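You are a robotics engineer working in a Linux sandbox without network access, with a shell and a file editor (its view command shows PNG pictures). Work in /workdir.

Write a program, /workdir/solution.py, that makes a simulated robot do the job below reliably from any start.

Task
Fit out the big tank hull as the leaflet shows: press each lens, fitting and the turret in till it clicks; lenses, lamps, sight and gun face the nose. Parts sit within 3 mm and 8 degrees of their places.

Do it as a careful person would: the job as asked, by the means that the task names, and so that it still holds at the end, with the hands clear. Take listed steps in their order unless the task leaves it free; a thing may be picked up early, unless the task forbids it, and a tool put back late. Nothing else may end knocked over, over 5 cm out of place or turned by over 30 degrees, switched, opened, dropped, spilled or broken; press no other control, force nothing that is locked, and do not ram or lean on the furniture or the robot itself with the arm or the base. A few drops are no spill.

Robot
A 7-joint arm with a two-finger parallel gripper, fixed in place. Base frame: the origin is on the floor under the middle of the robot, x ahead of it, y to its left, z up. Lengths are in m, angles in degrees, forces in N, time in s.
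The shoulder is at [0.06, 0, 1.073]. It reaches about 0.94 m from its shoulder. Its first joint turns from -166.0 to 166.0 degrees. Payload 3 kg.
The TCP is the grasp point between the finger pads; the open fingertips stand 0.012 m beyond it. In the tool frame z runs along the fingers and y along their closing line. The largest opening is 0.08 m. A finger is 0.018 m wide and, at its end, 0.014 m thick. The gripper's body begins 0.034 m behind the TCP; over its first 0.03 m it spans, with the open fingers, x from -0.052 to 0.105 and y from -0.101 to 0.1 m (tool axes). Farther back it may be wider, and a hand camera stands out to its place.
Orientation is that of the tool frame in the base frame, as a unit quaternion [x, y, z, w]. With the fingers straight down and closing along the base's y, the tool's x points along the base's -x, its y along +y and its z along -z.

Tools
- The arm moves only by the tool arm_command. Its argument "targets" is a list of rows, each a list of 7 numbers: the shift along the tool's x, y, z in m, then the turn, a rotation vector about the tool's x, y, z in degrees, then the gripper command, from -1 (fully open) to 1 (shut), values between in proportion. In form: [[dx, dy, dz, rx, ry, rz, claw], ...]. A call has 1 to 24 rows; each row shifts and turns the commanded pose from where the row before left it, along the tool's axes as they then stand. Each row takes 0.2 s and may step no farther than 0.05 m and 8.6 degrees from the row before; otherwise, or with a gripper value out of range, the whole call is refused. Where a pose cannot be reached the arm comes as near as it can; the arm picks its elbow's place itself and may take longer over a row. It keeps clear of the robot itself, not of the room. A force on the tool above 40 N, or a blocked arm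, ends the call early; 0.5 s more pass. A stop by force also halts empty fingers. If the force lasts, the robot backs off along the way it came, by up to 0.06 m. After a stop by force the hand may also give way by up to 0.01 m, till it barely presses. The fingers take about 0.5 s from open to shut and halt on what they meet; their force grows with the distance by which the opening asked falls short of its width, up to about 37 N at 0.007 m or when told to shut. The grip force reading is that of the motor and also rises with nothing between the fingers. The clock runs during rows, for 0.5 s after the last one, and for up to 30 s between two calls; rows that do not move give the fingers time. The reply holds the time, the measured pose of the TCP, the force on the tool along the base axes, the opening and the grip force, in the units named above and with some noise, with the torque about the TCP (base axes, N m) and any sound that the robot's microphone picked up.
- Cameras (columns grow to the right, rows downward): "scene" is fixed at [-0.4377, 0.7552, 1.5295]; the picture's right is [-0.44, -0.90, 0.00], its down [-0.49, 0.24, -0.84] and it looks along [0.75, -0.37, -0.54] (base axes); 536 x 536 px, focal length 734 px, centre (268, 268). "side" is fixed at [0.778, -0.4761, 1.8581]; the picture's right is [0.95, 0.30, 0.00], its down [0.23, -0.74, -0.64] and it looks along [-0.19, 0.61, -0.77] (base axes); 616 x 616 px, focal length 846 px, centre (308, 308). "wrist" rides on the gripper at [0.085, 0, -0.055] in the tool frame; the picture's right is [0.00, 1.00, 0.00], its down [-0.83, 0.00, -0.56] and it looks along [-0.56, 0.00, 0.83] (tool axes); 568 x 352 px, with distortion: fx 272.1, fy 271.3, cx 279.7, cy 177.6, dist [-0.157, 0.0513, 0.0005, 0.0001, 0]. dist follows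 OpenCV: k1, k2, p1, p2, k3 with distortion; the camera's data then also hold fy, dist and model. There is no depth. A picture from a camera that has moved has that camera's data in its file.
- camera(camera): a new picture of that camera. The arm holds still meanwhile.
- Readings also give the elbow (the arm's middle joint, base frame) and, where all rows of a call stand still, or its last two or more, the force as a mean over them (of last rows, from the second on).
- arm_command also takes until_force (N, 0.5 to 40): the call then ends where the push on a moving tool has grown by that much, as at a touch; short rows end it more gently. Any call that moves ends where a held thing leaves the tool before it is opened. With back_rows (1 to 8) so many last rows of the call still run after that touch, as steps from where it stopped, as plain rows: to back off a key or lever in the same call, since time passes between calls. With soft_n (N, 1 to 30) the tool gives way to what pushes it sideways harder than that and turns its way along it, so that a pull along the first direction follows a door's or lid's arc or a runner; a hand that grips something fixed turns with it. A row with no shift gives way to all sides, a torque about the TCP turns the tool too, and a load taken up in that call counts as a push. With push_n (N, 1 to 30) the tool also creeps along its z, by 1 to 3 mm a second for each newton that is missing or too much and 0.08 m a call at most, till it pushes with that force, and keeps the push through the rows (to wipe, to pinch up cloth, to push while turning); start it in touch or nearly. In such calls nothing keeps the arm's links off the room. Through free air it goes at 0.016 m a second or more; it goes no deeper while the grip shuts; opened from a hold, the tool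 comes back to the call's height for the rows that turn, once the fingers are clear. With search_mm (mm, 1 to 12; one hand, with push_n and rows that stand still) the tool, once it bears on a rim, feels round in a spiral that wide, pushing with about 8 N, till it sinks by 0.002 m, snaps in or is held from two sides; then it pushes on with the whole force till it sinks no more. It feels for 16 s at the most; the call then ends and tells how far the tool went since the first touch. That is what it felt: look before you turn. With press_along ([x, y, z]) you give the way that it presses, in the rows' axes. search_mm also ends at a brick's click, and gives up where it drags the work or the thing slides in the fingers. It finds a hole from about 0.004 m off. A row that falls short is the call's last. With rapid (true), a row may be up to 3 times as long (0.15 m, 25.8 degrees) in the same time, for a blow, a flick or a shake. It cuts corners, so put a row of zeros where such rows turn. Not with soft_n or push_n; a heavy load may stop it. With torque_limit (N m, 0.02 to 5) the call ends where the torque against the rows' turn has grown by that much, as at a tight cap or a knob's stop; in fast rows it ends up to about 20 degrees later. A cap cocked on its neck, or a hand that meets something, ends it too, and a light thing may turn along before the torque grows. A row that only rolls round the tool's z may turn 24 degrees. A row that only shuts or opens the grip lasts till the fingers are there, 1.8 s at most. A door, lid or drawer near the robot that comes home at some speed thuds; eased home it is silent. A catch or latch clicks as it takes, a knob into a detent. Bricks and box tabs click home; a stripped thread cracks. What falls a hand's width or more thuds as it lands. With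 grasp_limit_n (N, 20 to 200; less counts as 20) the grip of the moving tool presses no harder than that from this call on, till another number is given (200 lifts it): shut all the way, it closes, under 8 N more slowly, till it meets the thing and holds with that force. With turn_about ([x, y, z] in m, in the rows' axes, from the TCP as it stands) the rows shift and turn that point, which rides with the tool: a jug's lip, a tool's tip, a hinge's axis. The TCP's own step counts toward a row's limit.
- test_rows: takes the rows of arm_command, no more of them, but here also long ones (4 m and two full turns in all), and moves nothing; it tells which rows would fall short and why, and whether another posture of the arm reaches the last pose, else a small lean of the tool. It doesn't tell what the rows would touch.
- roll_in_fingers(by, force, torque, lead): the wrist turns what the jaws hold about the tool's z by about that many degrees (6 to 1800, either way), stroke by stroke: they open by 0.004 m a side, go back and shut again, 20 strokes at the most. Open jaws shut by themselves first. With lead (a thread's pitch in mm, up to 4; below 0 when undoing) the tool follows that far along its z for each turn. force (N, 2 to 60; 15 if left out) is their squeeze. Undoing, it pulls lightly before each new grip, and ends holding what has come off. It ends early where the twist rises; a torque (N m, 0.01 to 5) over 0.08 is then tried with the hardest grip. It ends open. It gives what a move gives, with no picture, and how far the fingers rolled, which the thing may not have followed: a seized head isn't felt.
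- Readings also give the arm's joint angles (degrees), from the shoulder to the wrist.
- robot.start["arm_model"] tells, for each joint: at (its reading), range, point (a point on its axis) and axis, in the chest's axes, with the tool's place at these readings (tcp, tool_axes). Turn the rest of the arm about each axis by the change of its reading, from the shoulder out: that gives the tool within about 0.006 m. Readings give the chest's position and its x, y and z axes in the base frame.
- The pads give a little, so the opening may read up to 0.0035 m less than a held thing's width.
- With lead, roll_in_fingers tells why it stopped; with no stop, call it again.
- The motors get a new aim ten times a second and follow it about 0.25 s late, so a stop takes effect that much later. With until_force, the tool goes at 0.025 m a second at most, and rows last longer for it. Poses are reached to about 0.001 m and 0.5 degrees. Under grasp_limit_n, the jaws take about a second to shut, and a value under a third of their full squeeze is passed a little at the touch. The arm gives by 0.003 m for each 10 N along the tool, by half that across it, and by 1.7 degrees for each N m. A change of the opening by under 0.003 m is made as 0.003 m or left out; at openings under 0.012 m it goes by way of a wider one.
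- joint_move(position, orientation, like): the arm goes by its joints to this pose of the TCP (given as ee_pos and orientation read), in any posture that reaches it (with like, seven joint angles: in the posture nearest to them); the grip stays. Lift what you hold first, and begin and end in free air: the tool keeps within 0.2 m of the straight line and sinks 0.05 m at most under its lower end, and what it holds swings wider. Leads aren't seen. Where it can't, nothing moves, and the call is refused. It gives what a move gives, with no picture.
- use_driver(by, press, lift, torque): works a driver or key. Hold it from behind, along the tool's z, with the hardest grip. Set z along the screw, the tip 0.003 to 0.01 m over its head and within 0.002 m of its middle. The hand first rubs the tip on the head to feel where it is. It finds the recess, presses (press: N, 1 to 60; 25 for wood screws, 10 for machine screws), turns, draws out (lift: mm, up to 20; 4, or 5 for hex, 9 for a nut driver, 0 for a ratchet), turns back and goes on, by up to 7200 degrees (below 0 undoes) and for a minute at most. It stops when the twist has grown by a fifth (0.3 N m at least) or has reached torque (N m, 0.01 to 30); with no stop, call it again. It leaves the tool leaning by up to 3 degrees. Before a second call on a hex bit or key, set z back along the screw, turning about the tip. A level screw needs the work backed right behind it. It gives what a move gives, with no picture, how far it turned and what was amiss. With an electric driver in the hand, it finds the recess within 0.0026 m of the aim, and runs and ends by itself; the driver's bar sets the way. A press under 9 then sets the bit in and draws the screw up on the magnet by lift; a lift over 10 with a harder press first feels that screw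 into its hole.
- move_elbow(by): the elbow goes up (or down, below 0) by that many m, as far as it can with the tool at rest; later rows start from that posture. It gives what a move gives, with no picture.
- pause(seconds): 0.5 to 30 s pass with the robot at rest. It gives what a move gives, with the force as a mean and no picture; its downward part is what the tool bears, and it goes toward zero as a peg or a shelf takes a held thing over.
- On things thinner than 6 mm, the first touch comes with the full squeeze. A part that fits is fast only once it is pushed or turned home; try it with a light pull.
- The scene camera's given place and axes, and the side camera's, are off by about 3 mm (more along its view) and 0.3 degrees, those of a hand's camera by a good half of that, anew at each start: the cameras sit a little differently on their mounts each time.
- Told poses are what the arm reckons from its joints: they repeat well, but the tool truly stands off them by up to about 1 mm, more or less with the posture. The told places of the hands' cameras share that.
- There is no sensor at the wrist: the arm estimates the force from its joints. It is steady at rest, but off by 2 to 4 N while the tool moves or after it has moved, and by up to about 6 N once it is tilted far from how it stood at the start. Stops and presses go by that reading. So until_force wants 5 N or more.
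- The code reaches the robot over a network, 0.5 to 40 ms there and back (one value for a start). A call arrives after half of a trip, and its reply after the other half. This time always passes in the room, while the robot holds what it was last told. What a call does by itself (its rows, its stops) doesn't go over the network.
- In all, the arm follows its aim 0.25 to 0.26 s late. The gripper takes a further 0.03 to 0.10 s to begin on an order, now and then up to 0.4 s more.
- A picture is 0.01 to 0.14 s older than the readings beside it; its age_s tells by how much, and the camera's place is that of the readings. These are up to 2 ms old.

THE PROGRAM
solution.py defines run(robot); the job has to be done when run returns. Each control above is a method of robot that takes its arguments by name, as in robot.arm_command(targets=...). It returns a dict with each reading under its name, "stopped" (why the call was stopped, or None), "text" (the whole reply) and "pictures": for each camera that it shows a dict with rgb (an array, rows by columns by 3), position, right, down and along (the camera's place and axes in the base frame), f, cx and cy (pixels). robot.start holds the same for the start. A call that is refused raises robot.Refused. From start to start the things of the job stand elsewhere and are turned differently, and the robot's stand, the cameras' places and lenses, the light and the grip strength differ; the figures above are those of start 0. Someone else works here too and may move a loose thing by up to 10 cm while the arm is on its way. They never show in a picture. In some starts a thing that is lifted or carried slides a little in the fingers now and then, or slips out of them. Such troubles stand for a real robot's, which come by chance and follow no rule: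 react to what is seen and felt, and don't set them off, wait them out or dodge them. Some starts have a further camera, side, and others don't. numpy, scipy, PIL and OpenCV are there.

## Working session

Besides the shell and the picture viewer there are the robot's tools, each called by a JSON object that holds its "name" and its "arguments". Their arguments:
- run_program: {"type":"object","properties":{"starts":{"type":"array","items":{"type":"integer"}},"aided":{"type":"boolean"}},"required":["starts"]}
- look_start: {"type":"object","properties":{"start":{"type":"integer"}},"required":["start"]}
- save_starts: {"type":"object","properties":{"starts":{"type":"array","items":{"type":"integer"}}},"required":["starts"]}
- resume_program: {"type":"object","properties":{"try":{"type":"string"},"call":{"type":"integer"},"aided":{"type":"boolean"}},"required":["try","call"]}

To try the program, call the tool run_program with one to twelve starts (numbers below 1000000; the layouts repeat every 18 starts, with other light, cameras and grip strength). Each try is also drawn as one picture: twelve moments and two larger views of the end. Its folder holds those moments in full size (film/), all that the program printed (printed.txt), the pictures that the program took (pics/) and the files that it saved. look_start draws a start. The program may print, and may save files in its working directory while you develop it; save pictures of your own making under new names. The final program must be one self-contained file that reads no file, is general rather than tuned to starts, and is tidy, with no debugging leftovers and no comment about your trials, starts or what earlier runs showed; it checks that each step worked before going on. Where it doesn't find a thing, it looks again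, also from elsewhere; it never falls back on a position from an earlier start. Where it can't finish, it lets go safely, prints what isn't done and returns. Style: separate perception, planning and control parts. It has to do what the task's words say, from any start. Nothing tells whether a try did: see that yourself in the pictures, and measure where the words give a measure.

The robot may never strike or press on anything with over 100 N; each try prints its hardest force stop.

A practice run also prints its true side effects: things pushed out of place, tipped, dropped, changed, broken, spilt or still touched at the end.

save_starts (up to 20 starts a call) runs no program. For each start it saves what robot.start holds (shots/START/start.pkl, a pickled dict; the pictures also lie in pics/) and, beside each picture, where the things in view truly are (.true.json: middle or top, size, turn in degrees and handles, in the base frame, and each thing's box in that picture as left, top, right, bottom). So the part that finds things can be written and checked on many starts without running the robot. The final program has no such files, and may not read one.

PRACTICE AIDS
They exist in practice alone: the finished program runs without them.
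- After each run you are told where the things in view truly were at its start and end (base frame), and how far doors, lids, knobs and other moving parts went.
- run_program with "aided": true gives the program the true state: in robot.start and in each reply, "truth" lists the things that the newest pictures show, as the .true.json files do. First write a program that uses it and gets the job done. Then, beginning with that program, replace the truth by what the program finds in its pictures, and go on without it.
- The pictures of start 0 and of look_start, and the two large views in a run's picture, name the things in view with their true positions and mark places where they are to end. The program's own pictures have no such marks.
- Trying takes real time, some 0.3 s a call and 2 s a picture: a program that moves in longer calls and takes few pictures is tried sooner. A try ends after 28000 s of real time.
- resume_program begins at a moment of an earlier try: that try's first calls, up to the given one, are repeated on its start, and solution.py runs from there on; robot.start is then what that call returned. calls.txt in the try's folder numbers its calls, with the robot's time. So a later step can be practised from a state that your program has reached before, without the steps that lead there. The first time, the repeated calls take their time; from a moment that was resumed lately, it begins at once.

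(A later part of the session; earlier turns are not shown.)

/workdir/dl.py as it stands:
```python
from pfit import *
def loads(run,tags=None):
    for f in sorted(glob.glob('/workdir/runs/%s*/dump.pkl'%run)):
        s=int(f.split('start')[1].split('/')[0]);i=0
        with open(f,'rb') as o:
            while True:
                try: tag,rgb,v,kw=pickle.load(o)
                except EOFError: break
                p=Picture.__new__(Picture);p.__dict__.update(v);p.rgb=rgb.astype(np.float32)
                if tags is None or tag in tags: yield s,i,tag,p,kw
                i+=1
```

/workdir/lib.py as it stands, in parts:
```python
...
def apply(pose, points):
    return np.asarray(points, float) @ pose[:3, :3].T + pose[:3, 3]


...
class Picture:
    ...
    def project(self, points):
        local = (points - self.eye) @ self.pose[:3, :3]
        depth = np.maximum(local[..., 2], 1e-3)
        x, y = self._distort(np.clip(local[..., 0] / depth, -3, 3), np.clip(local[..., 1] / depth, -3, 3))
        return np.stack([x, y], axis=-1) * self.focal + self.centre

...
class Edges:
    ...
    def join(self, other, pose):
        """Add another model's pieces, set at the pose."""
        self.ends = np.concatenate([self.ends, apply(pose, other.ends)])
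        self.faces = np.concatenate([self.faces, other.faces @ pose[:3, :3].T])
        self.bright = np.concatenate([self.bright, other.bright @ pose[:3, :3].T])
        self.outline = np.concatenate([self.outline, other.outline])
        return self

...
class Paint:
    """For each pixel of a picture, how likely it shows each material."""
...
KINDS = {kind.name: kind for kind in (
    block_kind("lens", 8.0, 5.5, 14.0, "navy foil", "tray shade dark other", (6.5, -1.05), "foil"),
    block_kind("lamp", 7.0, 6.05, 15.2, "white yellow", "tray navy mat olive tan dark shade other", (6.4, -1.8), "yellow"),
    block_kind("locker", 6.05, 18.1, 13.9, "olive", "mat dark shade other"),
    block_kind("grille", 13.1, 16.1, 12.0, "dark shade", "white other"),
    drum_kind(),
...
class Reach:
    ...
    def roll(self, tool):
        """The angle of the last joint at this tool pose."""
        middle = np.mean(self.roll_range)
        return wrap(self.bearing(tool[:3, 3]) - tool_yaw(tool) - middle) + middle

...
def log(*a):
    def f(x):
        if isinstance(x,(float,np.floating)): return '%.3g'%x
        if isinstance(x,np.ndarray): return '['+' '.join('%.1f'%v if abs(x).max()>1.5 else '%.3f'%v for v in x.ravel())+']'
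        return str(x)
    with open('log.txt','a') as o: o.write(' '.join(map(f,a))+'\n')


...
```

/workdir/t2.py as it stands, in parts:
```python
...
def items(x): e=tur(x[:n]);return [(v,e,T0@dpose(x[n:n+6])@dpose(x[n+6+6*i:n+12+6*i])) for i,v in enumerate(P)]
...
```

View /workdir/v/a.png

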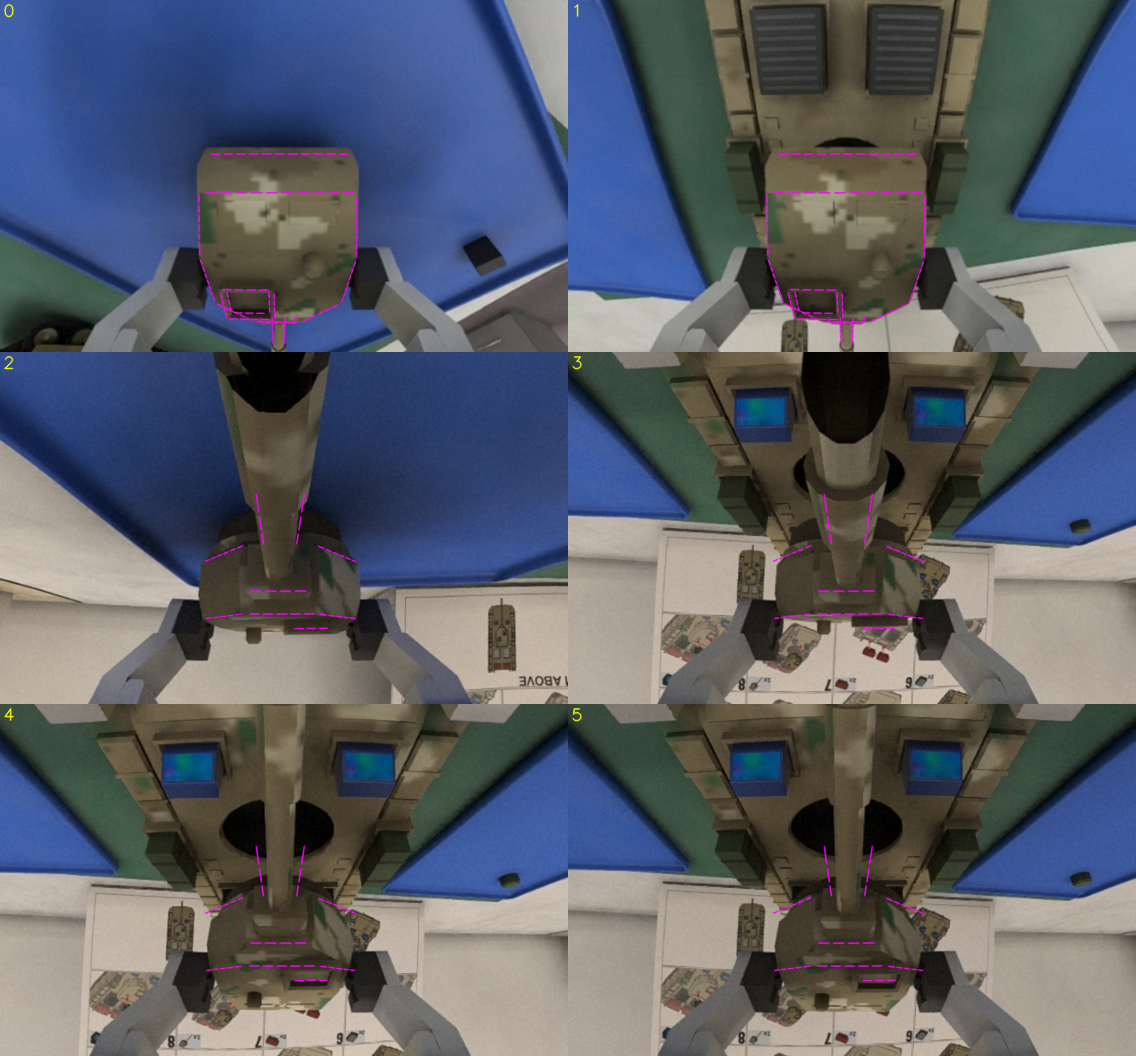

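```bash
cd /workdir; cat > x9.py <<'EOF'
from dl import *
import sys
def field(picture):
    im=np.log(cv2.GaussianBlur(picture.rgb,(0,0),1.0)+25)
    g=cv2.Sobel(im,cv2.CV_32F,1,0)/8+1j*cv2.Sobel(im,cv2.CV_32F,0,1)/8
    return (g**2).mean(2)/((abs(g)**2).mean(2)+0.008**2)
def cmp(ref,cur,kind,held):
    mask=np.zeros(ref.rgb.shape[:2],np.uint8)
    for solid in kind.solids:
        P=apply(ref.tool@held,solid); 
        px=ref.project(P).clip(-2000,2000)
        cv2.fillConvexPoly(mask,cv2.convexHull(np.rint(px).astype(np.int32)),1)
    mask=cv2.dilate(mask,np.ones((5,5)))
    mask=mask*cv2.erode(Paint(ref).open_view,np.ones((3,3)))
    a,b=field(ref)*mask,field(cur)
    sh=np.arange(-20,21)
    sc=np.array([(a*np.conj(np.roll(b,-d,0))).real.sum() for d in sh])/(abs(a)**2).sum()
    return sh,sc
for s in sys.argv[2:] or ['']:
  out={}
  for st,i,t,p,kw in loads(sys.argv[1]+s,('gripped','inhand')):
    if t=='gripped': ref=p;continue
    sh,sc=cmp(ref,p,KINDS[kw['kind']],kw['held'])
    j=sc.argmax()
    out.setdefault(st,[]).append('%s %.2f%s'%(kw['kind'][:3],sc[20],'' if sh[j]==0 else '<%.2f@%d>'%(sc[j],sh[j])))
  for k,v in out.items(): print(k,' '.join(v))
EOF
python3 x9.py 019; grep -h "pressed" runs/019_start7[3468]/log.txt | awk '{printf "%s%s %s %s| ", substr($2,1,1),$3,$4,$5} NR%13==0 {print ""}' | cut -c1-400
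```

```text
72 len 0.64 len 0.65 lam 0.65 lam 0.57 loc 0.48 loc 0.39<0.44@-1> gri 0.66 gri 0.70 dru 0.59 dru 0.54 tur 0.52 cup 0.43 sig 0.65
73 len 0.50<0.50@1> len 0.42<0.43@1> lam 0.48 lam 0.40<0.41@2> loc 0.47 loc 0.43 gri 0.47 gri 0.56 dru 0.43<0.50@-2> dru 0.54 tur 0.44 cup 0.42 sig 0.58<0.59@1>
74 len 0.60 len 0.65 lam 0.58 lam 0.55 loc 0.50 loc 0.46 gri 0.71 gri 0.59<0.61@-1> dru 0.58 dru 0.57 tur 0.09<0.12@6> tur 0.05 tur 0.05<0.05@14> tur 0.45 cup 0.40 sig 0.67
75 len 0.62 len 0.58<0.60@1> lam 0.45 lam 0.51 loc 0.34 loc 0.36 gri 0.67 gri 0.58 dru 0.51 dru 0.52 tur 0.41 cup 0.35 sig 0.61
76 len 0.57 len 0.44<0.46@1> lam 0.51 lam 0.43 loc 0.62 loc 0.57 gri 0.63 gri 0.71 dru 0.52 dru 0.47 dru 0.66 tur 0.71
77 len 0.60 len 0.67 lam 0.66 lam 0.62 loc 0.45 loc 0.44 gri 0.66 gri 0.69 dru 0.53 dru 0.55 tur 0.72 cup 0.49 sig 0.70
78 len 0.72 len 0.69 lam 0.68 lam 0.54 loc 0.50 loc 0.41<0.52@-3> gri 0.72 gri 0.60<0.68@-6> gri 0.71 dru 0.67 dru 0.54 tur 0.56 cup 0.45<0.48@1> sig 0.66
79 len 0.65 len 0.64 lam 0.65 lam 0.67 loc 0.62 loc 0.57 gri 0.74 gri 0.73 dru 0.71 dru 0.70 tur 0.81 cup 0.63 sig 0.69
82 len 0.59 len 0.58 lam 0.61 lam 0.45 loc 0.58 loc 0.65 gri 0.83 gri 0.74 dru 0.59 dru 0.73 tur 0.73 cup 0.54 sig 0.48
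83 len 0.66 len 0.56 lam 0.50 lam 0.47 loc 0.43<0.45@1> loc 0.37 gri 0.62 gri 0.55 dru 0.49 dru 0.49 tur 0.66 cup 0.35<0.35@1> sig 0.58<0.59@1>
85 len 0.70 len 0.49<0.50@1> lam 0.49 lam 0.38 loc 0.48 loc 0.55 gri 0.62 gri 0.64 dru 0.34<0.37@-1> dru 0.67 tur 0.73 tur 0.73 tur 0.73 tur 0.74 tur 0.71 cup 0.54 sig 0.52<0.53@1>
89 len 0.68 len 0.63 lam 0.54 lam 0.52 loc 0.60 loc 0.54<0.54@1> gri 0.75 gri 0.71 dru 0.66 dru 0.65 tur 0.54 cup 0.54 sig 0.73
T[-0.062 -0.322 -0.496]| T[-0.219 0.385 0.544]| T[0.176 0.071 -0.707]| T[-0.372 0.120 -0.412]| T[0.255 -0.543 -1.013]| T[0.169 0.053 -0.336]| T[0.715 -0.637 -1.286]| T[0.335 0.465 -1.374]| T[0.176 0.659 -0.343]| T[0.211 0.174 -0.671]| T[0.321 0.313 -0.266]| T[0.601 0.640 -0.563]| T[-0.250 -0.219 0.374]| 
T[0.026 0.250 -0.785]| T[-0.307 -0.140 -0.719]| T[-0.031 -0.037 -1.195]| T[-0.328 0.119 -0.018]| T[0.081 0.063 -0.448]| T[0.028 0.047 -0.109]| T[-0.416 0.437 -0.715]| T[0.027 0.462 -0.618]| T[0.371 -0.365 -0.822]| T[0.128 -0.093 -0.433]| F[1.4 -4.4 6.9]| F[-0.6 1.2 8.0]| F[0.1 -3.4 6.6]| 
T[-0.466 0.189 -0.372]| T[0.018 -0.565 -0.457]| T[0.191 -0.773 -0.349]| T[-0.381 -0.468 -0.737]| T[0.125 0.472 -1.311]| T[-0.247 0.184 -0.511]| T[0.018 0.256 -0.589]| T[0.267 -0.132 -0.454]| T[-0.118 -0.062 -0.205]| T[0.184 0.139 -0.828]| T[0.345 0.202 -0.909]| T[-0.525 -0.594 -1.065]| T[0.318 -0.090 -0.447]| 
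T[0.529 -0.009 -0.973]| T[0.094 -0.066 -0.630]| T[0.504 0.066 -0.699]| T[0.034 0.186 -0.760]| T[-0.489 0.417 -0.579]| T[0.326 0.587 -0.202]| T[0.561 0.167 0.925]| T[0.238 0.250 -0.810]| T[0.630 0.319 -0.868]| T[0.127 0.293 -0.311]| T[0.579 -0.298 0.323]| T[-0.308 0.126 -0.085]| T[-0.251 -0.282 -1.382]| 
T[-0.525 0.072 -0.495]| 
```

```bash
cd /workdir && ls && wc -l src/*.py && cat src/10_geometry.py src/20_edges.py
```

```text
Z.npy
ba.py
build.sh
c1.py
c2.py
c3.py
cal4.pkl
cal6_3.pkl
cal6_6.pkl
dev.py
devlog.py
dl.py
ds.py
err.py
f1.py
h1.py
h2.py
h3.py
hz.py
l1.py
layouts.pkl
lib.py
m1.py
o1.py
p1.py
pfit.py
pics
pstat.py
rp.py
runs
shots
slides.py
solution.py
src
start0
summ.py
t1.py
t2.py
t3.py
t4.py
t4.txt
t5.py
t6.py
t7.py
v
x1.py
x2.py
x3.py
x4.py
x5.py
x6.py
x7.py
x8.py
x9.py
xlib.py
   79 src/10_geometry.py
  236 src/20_edges.py
  117 src/25_colours.py
  277 src/30_kit.py
  329 src/40_find.py
  260 src/50_plan.py
  106 src/60_arm.py
  266 src/70_job.py
 1670 total
"""Fit out the big model tank: lenses, lamps, lockers, grilles, drums, turret, cupola, sight.

Parts of this file: geometry, the kit's dimensions, perception, planning, control, the job.
Lengths are in m and angles in degrees. A pose is a 4 x 4 matrix.
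"""
import itertools
from dataclasses import dataclass, field

import cv2
import numpy as np
from scipy.spatial import ConvexHull
from scipy.spatial.transform import Rotation

MM = 0.001
X, Y, Z = np.eye(3)


# ======================================================================== geometry

def turn(axis, degrees):
    return Rotation.from_rotvec(np.asarray(axis, float) * degrees, degrees=True).as_matrix()


def turn_vector(rotation):
    return Rotation.from_matrix(rotation).as_rotvec(degrees=True)


def make_pose(place=(0, 0, 0), rotation=None):
    pose = np.eye(4)
    pose[:3, 3] = place
    if rotation is not None:
        pose[:3, :3] = rotation
    return pose


def inverse(pose):
    return make_pose(-pose[:3, :3].T @ pose[:3, 3], pose[:3, :3].T)


def apply(pose, points):
    return np.asarray(points, float) @ pose[:3, :3].T + pose[:3, 3]


def shifted(pose, shift):
    return make_pose(pose[:3, 3] + shift, pose[:3, :3])


def unit(vector):
    vector = np.asarray(vector, float)
    return vector / np.maximum(np.linalg.norm(vector, axis=-1, keepdims=True), 1e-12)


def heading(vector):
    return float(np.degrees(np.arctan2(vector[1], vector[0])))


def wrap(degrees):
    return (degrees + 180.0) % 360.0 - 180.0


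def difference(a, b):
    """Distance and angle between two poses."""
    return (float(np.linalg.norm(a[:3, 3] - b[:3, 3])),
            float(np.linalg.norm(turn_vector(a[:3, :3].T @ b[:3, :3]))))


def is_upright(pose):
    return pose[2, 2] > 0.98


def between(a, b, share):
    rotation = a[:3, :3] @ turn(turn_vector(a[:3, :3].T @ b[:3, :3]), share)
    return make_pose(a[:3, 3] + share * (b[:3, 3] - a[:3, 3]), rotation)


def pointing_down(yaw, lean=0.0):
    """Tool axes: fingers down, the hand camera looking toward yaw, the fingertips leant that way."""
    return turn(Z, yaw) @ turn(Y, -lean) @ np.diag([-1.0, 1.0, -1.0])


# ======================================================================== perception: pictures and edge models

class Picture:
    """An image with its camera model. For the hand camera, tool and opening tell where the hand was."""

    def __init__(self, data, pose=None, tool=None, opening=0.08):
        self.rgb = np.asarray(data["rgb"], np.float32)
        if pose is None:
            axes = np.stack([data["right"], data["down"], data["along"]], axis=1)
            pose = make_pose(data["position"], Rotation.from_matrix(axes).as_matrix())
        self.pose, self.tool, self.opening = pose, tool, opening
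        self.focal = np.array([data["f"], data.get("fy", data["f"])], float)
        self.centre = np.array([data["cx"], data["cy"]], float) - 0.5
        self.dist = np.asarray(data.get("dist", np.zeros(5)), float)
        self.size = np.array(self.rgb.shape[1::-1])

    @property
    def eye(self):
        return self.pose[:3, 3]

    def _distort(self, x, y):
        k1, k2, p1, p2, k3 = self.dist
        r2 = x * x + y * y
        gain = 1 + r2 * (k1 + r2 * (k2 + r2 * k3))
        return (x * gain + 2 * p1 * x * y + p2 * (r2 + 2 * x * x),
                y * gain + p1 * (r2 + 2 * y * y) + 2 * p2 * x * y)

    def project(self, points):
        local = (points - self.eye) @ self.pose[:3, :3]
        depth = np.maximum(local[..., 2], 1e-3)
        x, y = self._distort(np.clip(local[..., 0] / depth, -3, 3), np.clip(local[..., 1] / depth, -3, 3))
        return np.stack([x, y], axis=-1) * self.focal + self.centre

    def rays(self, pixels):
        seen = (np.asarray(pixels, float) - self.centre) / self.focal
        ideal = seen.copy()
        for _ in range(15):
            ideal += seen - np.stack(self._distort(ideal[..., 0], ideal[..., 1]), axis=-1)
        return unit(np.concatenate([ideal, np.ones_like(ideal[..., :1])], axis=-1) @ self.pose[:3, :3].T)

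    def on_level(self, pixels, height):
        rays = self.rays(pixels)
        return self.eye + rays * ((height - self.eye[2]) / np.minimum(rays[..., 2], -1e-3))[..., None]

    def inside(self, pixels, margin=3):
        return np.all((pixels > margin) & (pixels < self.size - 1 - margin), axis=-1)

    def colours(self, pixels):
        flat = np.ascontiguousarray(pixels, np.float32).reshape(-1, 2)
        grid = np.resize(flat, (-(-len(flat) // 512) * 512, 2)).reshape(-1, 512, 2)
        found = cv2.remap(self.rgb, grid, None, cv2.INTER_CUBIC, borderMode=cv2.BORDER_REPLICATE)
        return found.reshape(-1, 3)[:len(flat)].reshape(pixels.shape[:-1] + (3,))

    def behind_fingers(self, points, margin=0.6 * MM):
        """Which points the fingers hide from the hand camera."""
        hidden = np.zeros(points.shape[:-1], bool)
        if self.tool is not None:
            to_tool = inverse(self.tool)
            eye, local = apply(to_tool, self.eye), apply(to_tool, points)
            for low, high in finger_boxes(self.opening):
                hidden |= sight_crosses_box(eye, local, low - margin, high + margin)
        return hidden

    def shows(self, points):
        return self.inside(self.project(points)) & ~self.behind_fingers(points)


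def sight_crosses_box(eye, points, low, high):
    step = points - eye
    step = np.where(np.abs(step) < 1e-9, 1e-9, step)
    a, b = (low - eye) / step, (high - eye) / step
    enter, leave = np.minimum(a, b).max(axis=-1), np.maximum(a, b).min(axis=-1)
    return (enter < leave) & (enter < 1.0) & (leave > 0.0)


class Edges:
    """Short straight pieces of a thing's edges.

    faces holds the normals on both sides: a piece shows if one faces the eye, or, on a rounded
    surface (outline), if only one does. bright points to the lighter side where that is known.
    """

    def __init__(self):
        self.ends, self.faces = np.zeros((0, 2, 3)), np.zeros((0, 2, 3))
        self.bright, self.outline = np.zeros((0, 3)), np.zeros(0, bool)

    def add(self, a, b, faces=(Z, Z), bright=(0, 0, 0), outline=False, piece=4 * MM, trim=0.7 * MM):
        a, b = np.asarray(a, float), np.asarray(b, float)
        a, b = a + trim * unit(b - a), b - trim * unit(b - a)
        count = max(1, round(np.linalg.norm(b - a) / piece))
        points = np.linspace(a, b, count + 1)
        self.ends = np.concatenate([self.ends, np.stack([points[:-1], points[1:]], axis=1)])
        self.faces = np.concatenate([self.faces, np.tile(unit(faces), (count, 1, 1))])
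        self.bright = np.concatenate([self.bright, np.tile(bright, (count, 1))])
        self.outline = np.concatenate([self.outline, np.full(count, outline)])
        return self

    def join(self, other, pose):
        """Add another model's pieces, set at the pose."""
        self.ends = np.concatenate([self.ends, apply(pose, other.ends)])
        self.faces = np.concatenate([self.faces, other.faces @ pose[:3, :3].T])
        self.bright = np.concatenate([self.bright, other.bright @ pose[:3, :3].T])
        self.outline = np.concatenate([self.outline, other.outline])
        return self

    def showing(self, picture, pose, blocks=()):
        """Indices of the pieces that the picture can show; blocks are (pose, low, high) of things in the way."""
        ends = apply(pose, self.ends)
        middle = ends.mean(axis=1)
        toward = unit(picture.eye - middle)
        facing = np.einsum("nfk,nk->nf", self.faces @ pose[:3, :3].T, toward)
        seen = np.where(self.outline, facing.prod(axis=1) < 0, facing.max(axis=1) > 0.08)
        seen &= np.abs((unit(ends[:, 1] - ends[:, 0]) * toward).sum(axis=1)) < 0.93
        seen &= picture.shows(ends).all(axis=1)
        for block_pose, low, high in blocks:
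            back = inverse(block_pose)
            seen &= ~sight_crosses_box(apply(back, picture.eye), apply(back, middle), low, high)
        return np.flatnonzero(seen)


class EdgeScan:
    """How strong an edge the picture has at each offset across the pieces of a posed model."""

    STEP = 0.5

    def __init__(self, picture, edges, pose, reach, blocks=()):
        self.picture = picture
        self.index = edges.showing(picture, pose, blocks)
        ends = apply(pose, edges.ends[self.index])
        self.points = ends.mean(axis=1)
        self.pixels = picture.project(self.points)
        half = 0.5 * (picture.project(ends[:, 1]) - picture.project(ends[:, 0]))
        self.normal = unit(half)[:, ::-1] * [1, -1]
        self.offsets = np.arange(-reach, reach + 0.01, self.STEP)
        if not len(self.index):
            self.strength = np.zeros((0, len(self.offsets)))
            return
        across = np.arange(-reach - self.STEP, reach + self.STEP + 0.01, self.STEP)
        along = np.linspace(-0.8, 0.8, 5)
        grid = (self.pixels[:, None, None] + across[None, :, None, None] * self.normal[:, None, None]
                + along[None, None, :, None] * half[:, None, None])
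        profile = picture.colours(grid).mean(axis=2)
        level = profile.mean(axis=(1, 2), keepdims=True) + 40.0
        slope = (profile[:, 2:] - profile[:, :-2]) / (2 * self.STEP * level)
        bright = edges.bright[self.index] @ pose[:3, :3].T
        side = np.sign(((picture.project(self.points + MM * bright) - self.pixels) * self.normal).sum(axis=1))
        self.strength = np.where(side[:, None] == 0, np.sqrt((slope ** 2).mean(axis=2)),
                                 np.maximum(side[:, None] * slope.mean(axis=2), 0.0))

    def motion(self, moved_points):
        """Offsets across the pieces, in pixels, were their middles at moved_points."""
        return ((self.picture.project(moved_points) - self.pixels) * self.normal).sum(axis=-1)

    def peaks(self, width):
        """For each piece the offset and the strength of the best edge near it."""
        s = self.strength
        is_peak = (s[:, 1:-1] >= s[:, :-2]) & (s[:, 1:-1] > s[:, 2:])
        merit = is_peak * clarity(s[:, 1:-1]) * np.exp(-0.5 * (self.offsets[1:-1] / width) ** 2)
        best, rows = merit.argmax(axis=1) + 1, np.arange(len(s))
        left, top, right = s[rows, best - 1], s[rows, best], s[rows, best + 1]
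        fine = np.clip(0.5 * (right - left) / np.maximum(2 * top - left - right, 1e-9), -1, 1)
        return self.offsets[best] + self.STEP * fine, top * (merit[rows, best - 1] > 0)


def clarity(strength):
    """Edge strength squeezed to 0..1, so that faint edges count beside strong ones."""
    return strength / (strength + 0.04)


@dataclass
class Fit:
    pose: np.ndarray
    support: float      # share of the model's visible pieces that lie on an edge of the picture
    pieces: int


def fit_edges(pictures, edges, guess, spread, axes=np.eye(3), blocks=(), search=True):
    """The pose near guess that lays the model's edges on those of the pictures.

    spread holds how far off the guess may be: three shifts and three turns along the given axes.
    """
    spread = np.maximum(np.asarray(spread, float), 1e-7)
    random = np.random.default_rng(0)

    def posed(state):
        change = state * spread
        return make_pose(guess[:3, 3] + axes @ change[:3], turn(axes @ change[3:], 1.0) @ guess[:3, :3])

    def scan(state, reach):
        pose = posed(state)
        scans = [EdgeScan(picture, edges, pose, reach, blocks) for picture in pictures]
        nudges = [posed(state + 0.01 * way) @ inverse(pose) for way in np.eye(6)]
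        slopes = [np.stack([s.motion(apply(nudge, s.points)) / 0.01 for nudge in nudges], axis=1) for s in scans]
        return scans, np.concatenate(slopes)

    state = np.zeros(6)
    for scale in (1.0, 0.35) if search else ():
        _, slope = scan(state, 1.0)
        if len(slope) < 4:
            return Fit(guess, 0.0, 0)
        reach = float(np.clip(np.ceil(2.5 * scale * np.linalg.norm(slope, axis=1).max()), 3, 40))
        scans, slope = scan(state, reach)
        table = clarity(np.concatenate([s.strength for s in scans])).astype(np.float32)
        state = state + best_shift(table, slope / EdgeScan.STEP, state, scale, random)

    for width in (1.5, 1.0, 0.8, 0.8):
        scans, slope = scan(state, 3.0)
        if len(slope) < 4:
            return Fit(guess, 0.0, 0)
        offset, strength = map(np.concatenate, zip(*(s.peaks(width) for s in scans)))
        step = np.zeros(6)
        for _ in range(4):
            miss = offset - slope @ step
            weight = clarity(strength) ** 2 / (1 + (miss / (0.5 * width)) ** 2) ** 2 / 0.3 ** 2
            step = np.linalg.solve((slope.T * weight) @ slope + np.eye(6), (slope.T * weight) @ offset - state)
        state = state + step
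    on_edge = (np.abs(offset - slope @ step) < 0.8) & (strength > 0.015)
    return Fit(posed(state), float(on_edge.mean()), len(on_edge))


def best_shift(table, slope, state, scale, random):
    """Search, from coarse to fine, for the change of state that gathers most edge strength."""
    rows, middle = np.arange(len(table)), table.shape[1] // 2
    typical = max(float(np.median(np.linalg.norm(slope, axis=1))), 1e-3)
    seeds = np.zeros((1, 6))
    for radius in 1.2 * scale * 0.55 ** np.arange(6):
        blur = max(0.25 * radius * typical, 0.8)
        soft = cv2.GaussianBlur(table, (2 * int(3 * blur) + 1, 1), blur)
        tries = seeds[random.integers(len(seeds), size=1500)] + radius * random.normal(size=(1500, 6))
        tries = np.concatenate([seeds, tries])
        columns = np.clip(np.rint(tries @ slope.T).astype(int) + middle, 0, table.shape[1] - 1)
        merit = soft[rows, columns].mean(axis=1) - 0.002 * ((state + tries) ** 2).sum(axis=1)
        seeds = tries[np.argsort(-merit)[:20]]
    return seeds[0]
```

```bash
cd /workdir && cat src/25_colours.py src/30_kit.py
```

```text
# ======================================================================== perception: colours and painted models

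# For each material: log(red/green), log(blue/green) and log(lightness) against the fingers' grey, then their spreads.
MATERIALS = {
    "tray": ((-0.36, 0.56, -0.40), (0.12, 0.12, 0.35)),
    "navy": ((-0.55, 0.65, -1.20), (0.25, 0.22, 0.22)),
    "foil": ((-1.20, 0.25, -0.50), (0.20, 0.30, 0.35)),
    "mat": ((-0.30, -0.18, -0.80), (0.06, 0.06, 0.50)),
    "olive": ((-0.13, -0.28, -0.95), (0.06, 0.09, 0.50)),
    "tan": ((0.09, -0.26, -0.40), (0.05, 0.08, 0.50)),
    "dark": ((0.02, -0.03, -1.45), (0.09, 0.10, 0.50)),
    "shade": ((-0.12, 0.22, -1.40), (0.12, 0.15, 0.35)),
    "white": ((0.01, -0.03, 0.15), (0.06, 0.07, 0.30)),
    "yellow": ((0.20, -0.75, 0.00), (0.10, 0.20, 0.30)),
    "red": ((0.72, -0.10, -0.80), (0.20, 0.20, 0.50)),
    "other": ((0.00, 0.00, -0.50), (0.60, 0.60, 1.20))}


def log_colour(rgb):
    red, green, blue = np.moveaxis(np.maximum(rgb, 0.0) + 4.0, -1, 0)
    return np.stack([np.log(red / green), np.log(blue / green), np.log((red + green + blue) / 3)], axis=-1)


def reference_grey(picture):
    """The fingers' grey: seen directly by the hand camera, else judged from the white of table and walls."""
    if picture.tool is None:
        colours = log_colour(picture.rgb[::4, ::4]).reshape(-1, 3)
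        return np.median(colours[colours[:, 2] >= np.percentile(colours[:, 2], 75)], axis=0) - [0.01, -0.03, 0.35]
    spots = [(10 * MM, side * (picture.opening / 2 + y * MM), z * MM)
             for side in (1, -1) for y, z in ((16, -16), (18, -20), (19, -24))]
    return log_colour(np.median(picture.colours(picture.project(apply(picture.tool, spots))), axis=0))


class Paint:
    """For each pixel of a picture, how likely it shows each material."""

    def __init__(self, picture):
        self.picture = picture
        colour = log_colour(cv2.GaussianBlur(picture.rgb, (0, 0), 0.6)) - reference_grey(picture)
        colour[..., 0] = np.maximum(colour[..., 0], -1.2)
        odds = np.stack([np.exp(-0.5 * (((colour - mean) / spread) ** 2).sum(axis=-1)) / np.prod(spread) + 1e-12
                         for mean, spread in MATERIALS.values()])
        self.shares = dict(zip(MATERIALS, (odds / odds.sum(axis=0)).astype(np.float32)))
        self.open_view = np.ones(colour.shape[:2], np.float32)
        if picture.tool is not None:
            for low, high in finger_boxes(picture.opening):
                corners = picture.project(apply(picture.tool, box_corners(*zip(low, high))))
                cv2.fillConvexPoly(self.open_view, cv2.convexHull(np.rint(corners).astype(np.int32)), 0.0)

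    def of(self, materials):
        return sum((self.shares[name] for name in materials.split()), np.float32(0)) * self.open_view

    def at(self, materials, points):
        """The materials' share where the points show; zero outside the picture."""
        pixels = self.picture.project(points)
        columns, rows = np.moveaxis(np.clip(np.rint(pixels).astype(int), 0, self.picture.size - 1), -1, 0)
        return self.of(materials)[rows, columns] * self.picture.inside(pixels, 0)


class Patch:
    """A square of the picture round a point, coarsely sampled, on which a painted model is tried out."""

    SLACK, MARK_WEIGHT = 10, 2.0

    def __init__(self, paint, kind, point):
        self.picture, self.kind = paint.picture, kind
        self.cells = int(2.3 * kind.radius / kind.grain) + 8
        self.middle = self.picture.project(point)
        around = self.picture.project(point + kind.grain * np.concatenate([np.eye(3), -np.eye(3)]))
        self.cell = np.linalg.norm(around - self.middle, axis=1).max()
        side = self.cells + 2 * self.SLACK
        warp = np.column_stack([self.cell * np.eye(2), self.middle - self.cell * (side - 1) / 2])

        def sample(image):
            soft = cv2.GaussianBlur(image, (0, 0), 0.4 * self.cell) if self.cell > 1.5 else image
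            return cv2.warpAffine(soft, warp, (side, side), flags=cv2.INTER_LINEAR | cv2.WARP_INVERSE_MAP)

        own, maybe, seen = sample(paint.of(kind.own)), sample(paint.of(kind.maybe)), sample(paint.open_view)
        mark = sample(paint.of(kind.mark[0])) if kind.mark else np.zeros_like(own)
        self.gains = np.dstack([own + 0.1 * maybe, mark])
        self.costs = np.dstack([seen - 0.8 * maybe, seen, np.maximum(own, sample(paint.of("dark shade"))), mark])

    def _draw(self, pose, shapes):
        mask = np.zeros((2 * self.cells, 2 * self.cells), np.uint8)
        for corners in shapes:
            cells = (self.picture.project(apply(pose, corners)) - self.middle) / self.cell
            outline = cv2.convexHull(np.rint(16 * (2 * cells + self.cells - 0.5)).astype(np.int32))
            cv2.fillConvexPoly(mask, outline, 255, shift=4)
        return cv2.resize(mask, None, fx=0.5, fy=0.5, interpolation=cv2.INTER_AREA).astype(np.float32) / 255

    def overlaps(self, pose):
        """How well the posed model covers its materials, and nothing else (0 to 1), for each shift in cells."""
        body, mark = self._draw(pose, self.kind.solids), self._draw(pose, [])
        if self.kind.mark_facing(pose, self.picture.eye) > 0:
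            mark = np.minimum(self._draw(pose, [self.kind.mark[1]]), body)
        near = cv2.dilate(body, np.ones((11, 11)))
        plain, marked = body - mark, self.MARK_WEIGHT * mark
        ring, unmarked = near - cv2.dilate(body, np.ones((3, 3))), self.MARK_WEIGHT * near - marked
        gain = cv2.matchTemplate(self.gains, np.dstack([plain, marked]), cv2.TM_CCORR)
        cost = cv2.matchTemplate(self.costs, np.dstack([plain, marked, ring, unmarked]), cv2.TM_CCORR)
        return gain / np.maximum(cost, 0.5 * (plain + marked).sum() + 1e-6)

    def best_shift(self, pose):
        """The best overlap, and the pose shifted to it on its level."""
        overlaps = self.overlaps(pose)
        row, column = np.unravel_index(overlaps.argmax(), overlaps.shape)
        centre = apply(pose, self.kind.centre)
        pixel = self.picture.project(centre) + self.cell * (np.array([column, row]) - self.SLACK)
        return float(overlaps.max()), shifted(pose, self.picture.on_level(pixel, centre[2]) - centre)


def overlap(paint, kind, pose):
    """How well the kind, at this pose, matches the picture's colours."""
    near = slice(Patch.SLACK - 1, Patch.SLACK + 2)
    return float(Patch(paint, kind, apply(pose, kind.centre)).overlaps(pose)[near, near].max())

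# ======================================================================== the hand and the kit (figures in mm)

CAMERA_TILT = np.radians(34.2)
CAMERA_MOUNT = make_pose([0.085, 0.0, -0.055], np.array([
    [0.0, 1.0, 0.0],
    [-np.cos(CAMERA_TILT), 0.0, -np.sin(CAMERA_TILT)],
    [-np.sin(CAMERA_TILT), 0.0, np.cos(CAMERA_TILT)]]).T)


def finger_boxes(opening):
    """Boxes (low, high) in the tool frame that enclose the fingers."""
    boxes = []
    for side in (1, -1):
        for inner, outer, top, bottom, half in ((0, 13, -5.5, 10, 9.7), (7, 20, -14, -5, 10), (12, 27, -36, -14, 11)):
            y = sorted(side * (opening / 2 + d * MM) for d in (inner, outer))
            boxes.append((np.array([-half * MM, y[0], top * MM]), np.array([half * MM, y[1], bottom * MM])))
    return boxes


def pad_edges(opening):
    """The outline of the black pads as the hand camera sees it, in the tool frame."""
    near, far, top, tip, thick = 11.17, -7.74, -6.1, 7.5, 8.0
    edges = Edges()
    for side in (1, -1):
        def point(x, depth, z):
            return np.array([x * MM, side * (opening / 2 + depth * MM), z * MM])
        edges.add(point(near, thick, top), point(near, thick, tip), (X, X), side * Y, piece=3 * MM, trim=1.5 * MM)
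        edges.add(point(near, thick, top), point(far, thick, top), (-Z, -Z), side * Y, piece=3 * MM, trim=1.5 * MM)
        edges.add(point(near, 2, tip), point(near, thick, tip), (X, X), Z, piece=2 * MM)
        edges.add(point(far, 2, top), point(far, thick, top), (-Z, -Z), -X, piece=2 * MM)
    return edges


def locate_hand_camera(data, opening):
    """The hand camera's true pose in the tool frame, from where it sees the finger pads."""
    pads, to_camera = pad_edges(opening), inverse(CAMERA_MOUNT)
    seen = Edges().join(pads, to_camera)
    fit = fit_edges([Picture(data, np.eye(4))], seen, np.eye(4), [MM, MM, 2 * MM, 0.17, 0.17, 0.17])
    return CAMERA_MOUNT @ inverse(fit.pose)


def add_rim(edges, middle, size):
    """The chamfered rim of a socket for a foot of this size; middle is level with the rim's top."""
    inner = np.asarray(size, float) / 2 + 0.65
    for half, drop, inward in ((inner + 1.95, 0.0, 1), (inner, 1.65, -1)):
        for out, along, far, long in ((X, Y, half[0], half[1]), (Y, X, half[1], half[0])):
            for side in (1, -1):
                centre = np.asarray(middle, float) + side * out * far - Z * drop
                face = Z if inward > 0 else Z - 1.65 * side * out
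                edges.add((centre - along * long) * MM, (centre + along * long) * MM, (face, face),
                          -inward * side * out, piece=4.5 * MM, trim=MM)


def add_prism(edges, profile, half_width, rounded=False):
    """A (y, z) profile, counter-clockwise, drawn out along x."""
    points = np.array([[0.0, y, z] for y, z in profile]) * MM
    normals = np.cross(np.roll(points, -1, axis=0) - points, X)
    reach = X * half_width * MM
    for i, (a, b) in enumerate(zip(points, np.roll(points, -1, axis=0))):
        edges.add(a - reach, a + reach, (normals[i - 1], normals[i]), outline=rounded, piece=3.5 * MM)
        for side in (1, -1):
            edges.add(a + side * reach, b + side * reach, (side * X, normals[i]), piece=3 * MM,
                      trim=0.0 if rounded else 0.7 * MM)
    return edges


def add_circle(edges, middle, radius, faces, step=15, bright=0):
    """A level circle; faces gives the two normals from the outward direction."""
    for angle in range(0, 360, step):
        a, out, b = (turn(Z, angle + share * step) @ X for share in (0, 0.5, 1))
        edges.add((middle + a * radius) * MM, (middle + b * radius) * MM, faces(out), bright * out,
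                  piece=1.0, trim=0.0)


def box_corners(x, y, z):
    return np.array(list(itertools.product(x, y, z)), float)


def circle(radius, count=24):
    angles = np.arange(count) * 2 * np.pi / count
    return radius * np.stack([np.cos(angles), np.sin(angles)], axis=1)


@dataclass(eq=False)
class Kind:
    """A kind of thing. Its frame: origin under the middle of its foot, z up, its face or nose toward -y."""
    name: str
    edges: Edges
    solids: list            # corners of its convex pieces, the main one first
    turns: tuple            # turns about z that leave it the same
    own: str                # materials that give it away
    maybe: str              # materials that it may also show, by shade or mirroring
    mark: tuple = None      # a material and the corners of its patch, counter-clockwise

    def __post_init__(self):
        self.corners = np.concatenate(self.solids)
        self.size = np.ptp(self.solids[0], axis=0)
        self.centre = self.solids[0].min(axis=0) + self.size / 2
        self.grain = float(self.size.min()) / 12
        self.radius = float(np.linalg.norm(self.corners - self.centre, axis=1).max())

    def angle(self, a, b):
        """The angle between two poses of this kind, given its symmetry."""
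        return min(difference(a @ make_pose(rotation=turn(Z, angle)), b)[1] for angle in self.turns)

    def mark_facing(self, pose, eye):
        """How squarely the mark faces the eye: 1 at best, 0 or less if it cannot be seen."""
        if not self.mark:
            return 0.0
        a, b, c = apply(pose, self.mark[1][:3])
        return float(unit(np.cross(b - a, c - b)) @ unit(eye - a))


def block_kind(name, half_x, half_y, height, own, maybe, slope=None, face=None):
    """A block. slope: the height at which its sloping face begins and the y at which it ends; face: what is on it."""
    front = [(slope[1], height), (-half_y, slope[0])] if slope else [(-half_y, height)]
    edges = add_prism(Edges(), [(-half_y, 1.0), (half_y, 1.0), (half_y, height)] + front, half_x)
    corners = [(x, y, z) for x in (-half_x, half_x) for y, z in [(-half_y, 0), (half_y, 0), (half_y, height)] + front]
    mark = None
    if slope:
        upper, lower = (np.array([0.0, y, z]) for y, z in front)
        outline = circle(4.1, 12) if face == "yellow" else np.array([(-1, -1), (1, -1), (1, 1), (-1, 1)]) * [half_x - 0.8, 3.7]
        mark = (face, ((upper + lower) / 2 + outline @ np.stack([X, unit(upper - lower)])) * MM)
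    return Kind(name, edges, [np.array(corners) * MM], (0,) if slope else (0, 180), own, maybe, mark)


def drum_kind():
    profile = circle(8.45) + [0, 12.7]
    edges = add_prism(Edges(), profile, 15.05, rounded=True)
    for side in (1, -1):
        face = side * Y - 0.3 * Z
        edges.add(np.array([-13, 7 * side, 1]) * MM, np.array([13, 7 * side, 1]) * MM, (face, face))
    corners = [(x, y, z) for x in (-15, 15) for y, z in profile] + list(box_corners((-13, 13), (-7, 7), (0,)))
    return Kind("drum", edges, [np.array(corners) * MM], (0, 180), "red", "other shade")


def cupola_kind():
    edges = Edges()
    add_circle(edges, Z * 0.3, 9.55, lambda out: (out, -Z))
    add_circle(edges, Z * 9.45, 9.55, lambda out: (out, out))
    add_circle(edges, Z * 11.55, 8.27, lambda out: (Z, Z))
    for angle in range(0, 360, 15):
        out = turn(Z, angle) @ X * 9.55
        edges.add(out * MM, (out + Z * 9.45) * MM, (turn(Z, 7.5) @ out, turn(Z, -7.5) @ out), outline=True)
    corners = [(x, y, z) for z, radius in ((0, 9.5), (9.5, 9.5), (11.5, 8.3)) for x, y in circle(radius)]
    return Kind("cupola", edges, [np.array(corners) * MM], tuple(range(0, 360, 15)), "olive", "mat dark shade other")


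SIGHT_RIM = np.array([-11.05, -9.55, 40.1])
CUPOLA_PEG = np.array([11.05, 14.55, 36.6])
GUN_HEIGHT, GUN_RADIUS, GUN_TIP = 26.8, 3.2, -141.5


def turret_kind():
    def ring(points, z):
        return np.array([(x, y, z) for x, y in points] + [(-x, y, z) for x, y in points[::-1]]) * MM
    roof = ring([(10.1, -29.1), (25.0, -14.4), (26.0, 13.6), (21.3, 41.2)], 36.6)
    skirt = ring([(10.2, -32.5), (26.9, -15.8), (28.2, 14.8), (23.6, 42.4)], 17.5)
    edges = Edges()
    for i in range(8):
        j = (i + 1) % 8
        wall = np.cross(skirt[j] - skirt[i], roof[i] - skirt[i])
        edges.add(roof[i], roof[j], (Z, wall))
        if i != 7:
            edges.add(skirt[i], skirt[j], (wall, wall))
    add_rim(edges, SIGHT_RIM, (14, 16))
    mantlet = np.array([(8.05, -31.7, 32.2), (8.05, -38.75, 32.2), (-8.05, -38.75, 32.2), (-8.05, -31.7, 32.2)]) * MM
    for a, b in zip(mantlet, mantlet[1:]):
        edges.add(a, b)
    for angle in range(0, 360, 20):
        out = turn(Y, angle) @ X
        for start, end in ((-43, -77), (-105, -135)):
            edges.add((out * GUN_RADIUS + [0, start, GUN_HEIGHT]) * MM, (out * GUN_RADIUS + [0, end, GUN_HEIGHT]) * MM,
                      (turn(Y, -10) @ out, turn(Y, 10) @ out), outline=True, piece=6 * MM)
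    foot = np.array([(x, y, 0.0) for x, y in circle(25.0)]) * MM
    gun = np.array([(x, y, GUN_HEIGHT + z) for y in (-30, GUN_TIP) for x, z in circle(GUN_RADIUS + 0.3, 8)]) * MM
    return Kind("turret", edges, [np.concatenate([roof, skirt, foot]), gun], (0,), "tan", "white olive mat dark shade other")


KINDS = {kind.name: kind for kind in (
    block_kind("lens", 8.0, 5.5, 14.0, "navy foil", "tray shade dark other", (6.5, -1.05), "foil"),
    block_kind("lamp", 7.0, 6.05, 15.2, "white yellow", "tray navy mat olive tan dark shade other", (6.4, -1.8), "yellow"),
    block_kind("locker", 6.05, 18.1, 13.9, "olive", "mat dark shade other"),
    block_kind("grille", 13.1, 16.1, 12.0, "dark shade", "white other"),
    drum_kind(),
    turret_kind(),
    cupola_kind(),
    block_kind("sight", 7.05, 8.0, 15.0, "dark shade foil", "navy other", (7.2, -3.45), "foil"))}

# For each pair of the hull's sockets: x, y, height of the rim's top, size of the foot that it takes.
HULL_SOCKETS = {"lens": (26.0, -57.0, 55.6, (16, 11)),
                "lamp": (46.05, -85.05, 55.0, (14, 12.3)),
                "locker": (50.4, -0.95, 55.6, (12.2, 36.2)),
                "grille": (22.0, 59.05, 55.3, (26.1, 32.1)),
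                "drum": (21.0, 104.05, 47.7, (26, 13.9))}
TURRET_HOLE = np.array([0.0, -8.6, 50.7])


def hull_kind():
    edges = Edges()
    for x, y, top, size in HULL_SOCKETS.values():
        for side in (1, -1):
            add_rim(edges, (side * x, y, top), size)
    add_circle(edges, TURRET_HOLE, 26.05, lambda out: (Z, Z), step=12, bright=1)
    profile = [(-85, 0), (-122, 26), (-94, 52), (114, 50), (118, 26), (85, 0)]
    corners = np.array([(x, y, z) for x in (-58, 58) for y, z in profile]) * MM
    hole = (TURRET_HOLE + np.pad(circle(26.0), ((0, 0), (0, 1)))) * MM
    return Kind("hull", edges, [corners], (0,), "tan", "white olive dark shade other red foil navy", ("dark", hole))


HULL = hull_kind()
DECK_HEIGHT = 51 * MM


def hull_boxes():
    """Boxes (low, high) that enclose the bare hull."""
    boxes = [((-60, -122, 0), (60, -110, 40)), ((-60, -110, 0), (60, 82, 51)), ((-42, 82, 0), (42, 125, 43)),
             ((-60, 82, 0), (-42, 118, 51)), ((42, 82, 0), (60, 118, 51))]
    for x, y, top, (width, length) in HULL_SOCKETS.values():
        for middle in (x, -x):
            boxes.append(((middle - width / 2 - 2.6, y - length / 2 - 2.6, 0),
                          (middle + width / 2 + 2.6, y + length / 2 + 2.6, top)))
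    return [(np.array(low) * MM, np.array(high) * MM) for low, high in boxes]


@dataclass(eq=False)
class Slot:
    """A place for a part: its pose there in its carrier's frame, and how deep it goes in."""
    kind: Kind
    seat: np.ndarray
    depth: float
    carrier: "Slot" = None      # the turret's slot, or None for the hull itself
    filled: bool = False        # a part stands in it
    fast: bool = False          # and has clicked home


def leaflet_slots():
    """All places, in the order of the leaflet's steps."""
    def slot(name, mouth, depth, carrier=None):
        return Slot(KINDS[name], make_pose((mouth - Z * depth) * MM), depth * MM, carrier)
    slots = [slot(name, np.array([side * x, y, top]), 3.3 if name == "drum" else 3.7)
             for name, (x, y, top, _) in HULL_SOCKETS.items() for side in (1, -1)]
    turret = slot("turret", TURRET_HOLE, 9.7)
    return slots + [turret, slot("cupola", CUPOLA_PEG + 7 * Z, 7.0, turret), slot("sight", SIGHT_RIM, 3.7, turret)]


@dataclass(eq=False)
class Hold:
    """A way to pinch a part."""
    axis: np.ndarray        # the line along which the fingers close
    width: float
    aim: np.ndarray         # the tool's z passes through this point
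    tip: float              # height of the fingertips over the part's foot
    price: float = 0.0
    rolls: bool = False     # the part is round between the fingers, so the hand may lean toward either finger
    presses: bool = True    # the part can be pressed home in this hold


def make_hold(axis, width, aim, tip, **options):
    return Hold(axis, width * MM, np.array(aim, float) * MM, tip * MM, **options)


def block_holds(name):
    """Across the block, low or higher up, and lengthwise; a sloping face leaves only a low hold for carrying."""
    width, length, _ = KINDS[name].size / MM
    lengthwise = (make_hold(Y, length, (0, 0, 17), 2.0, price=6.0, presses=False) if KINDS[name].mark
                  else make_hold(Y, length, (0, 0, 17), 6.2))
    return [make_hold(X, width, (0, 0, 17), 6.2), make_hold(X, width, (0, 0, 18), 7.8, price=9.0), lengthwise]


HOLDS = {name: block_holds(name) for name in ("lens", "lamp", "locker", "grille", "sight")}
HOLDS["drum"] = [make_hold(X, 30.4, (0, 0, 18), 10.0), make_hold(X, 30.4, (0, 0, 19), 12.5, price=5.0),
                 make_hold(Y, 16.9, (0, 0, 12.7), 8.7, price=4.0, rolls=True)]
HOLDS["turret"] = [make_hold(X, 54.5, (0, 0, 38), 25.6),
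                   make_hold(X, 2 * GUN_RADIUS, (0, -58, GUN_HEIGHT), 17.0, presses=False)]
HOLDS["cupola"] = [make_hold(turn(Z, angle) @ X, 19.0, (0, 0, 14), 2.8) for angle in (0, 45, 90, 135)]
```

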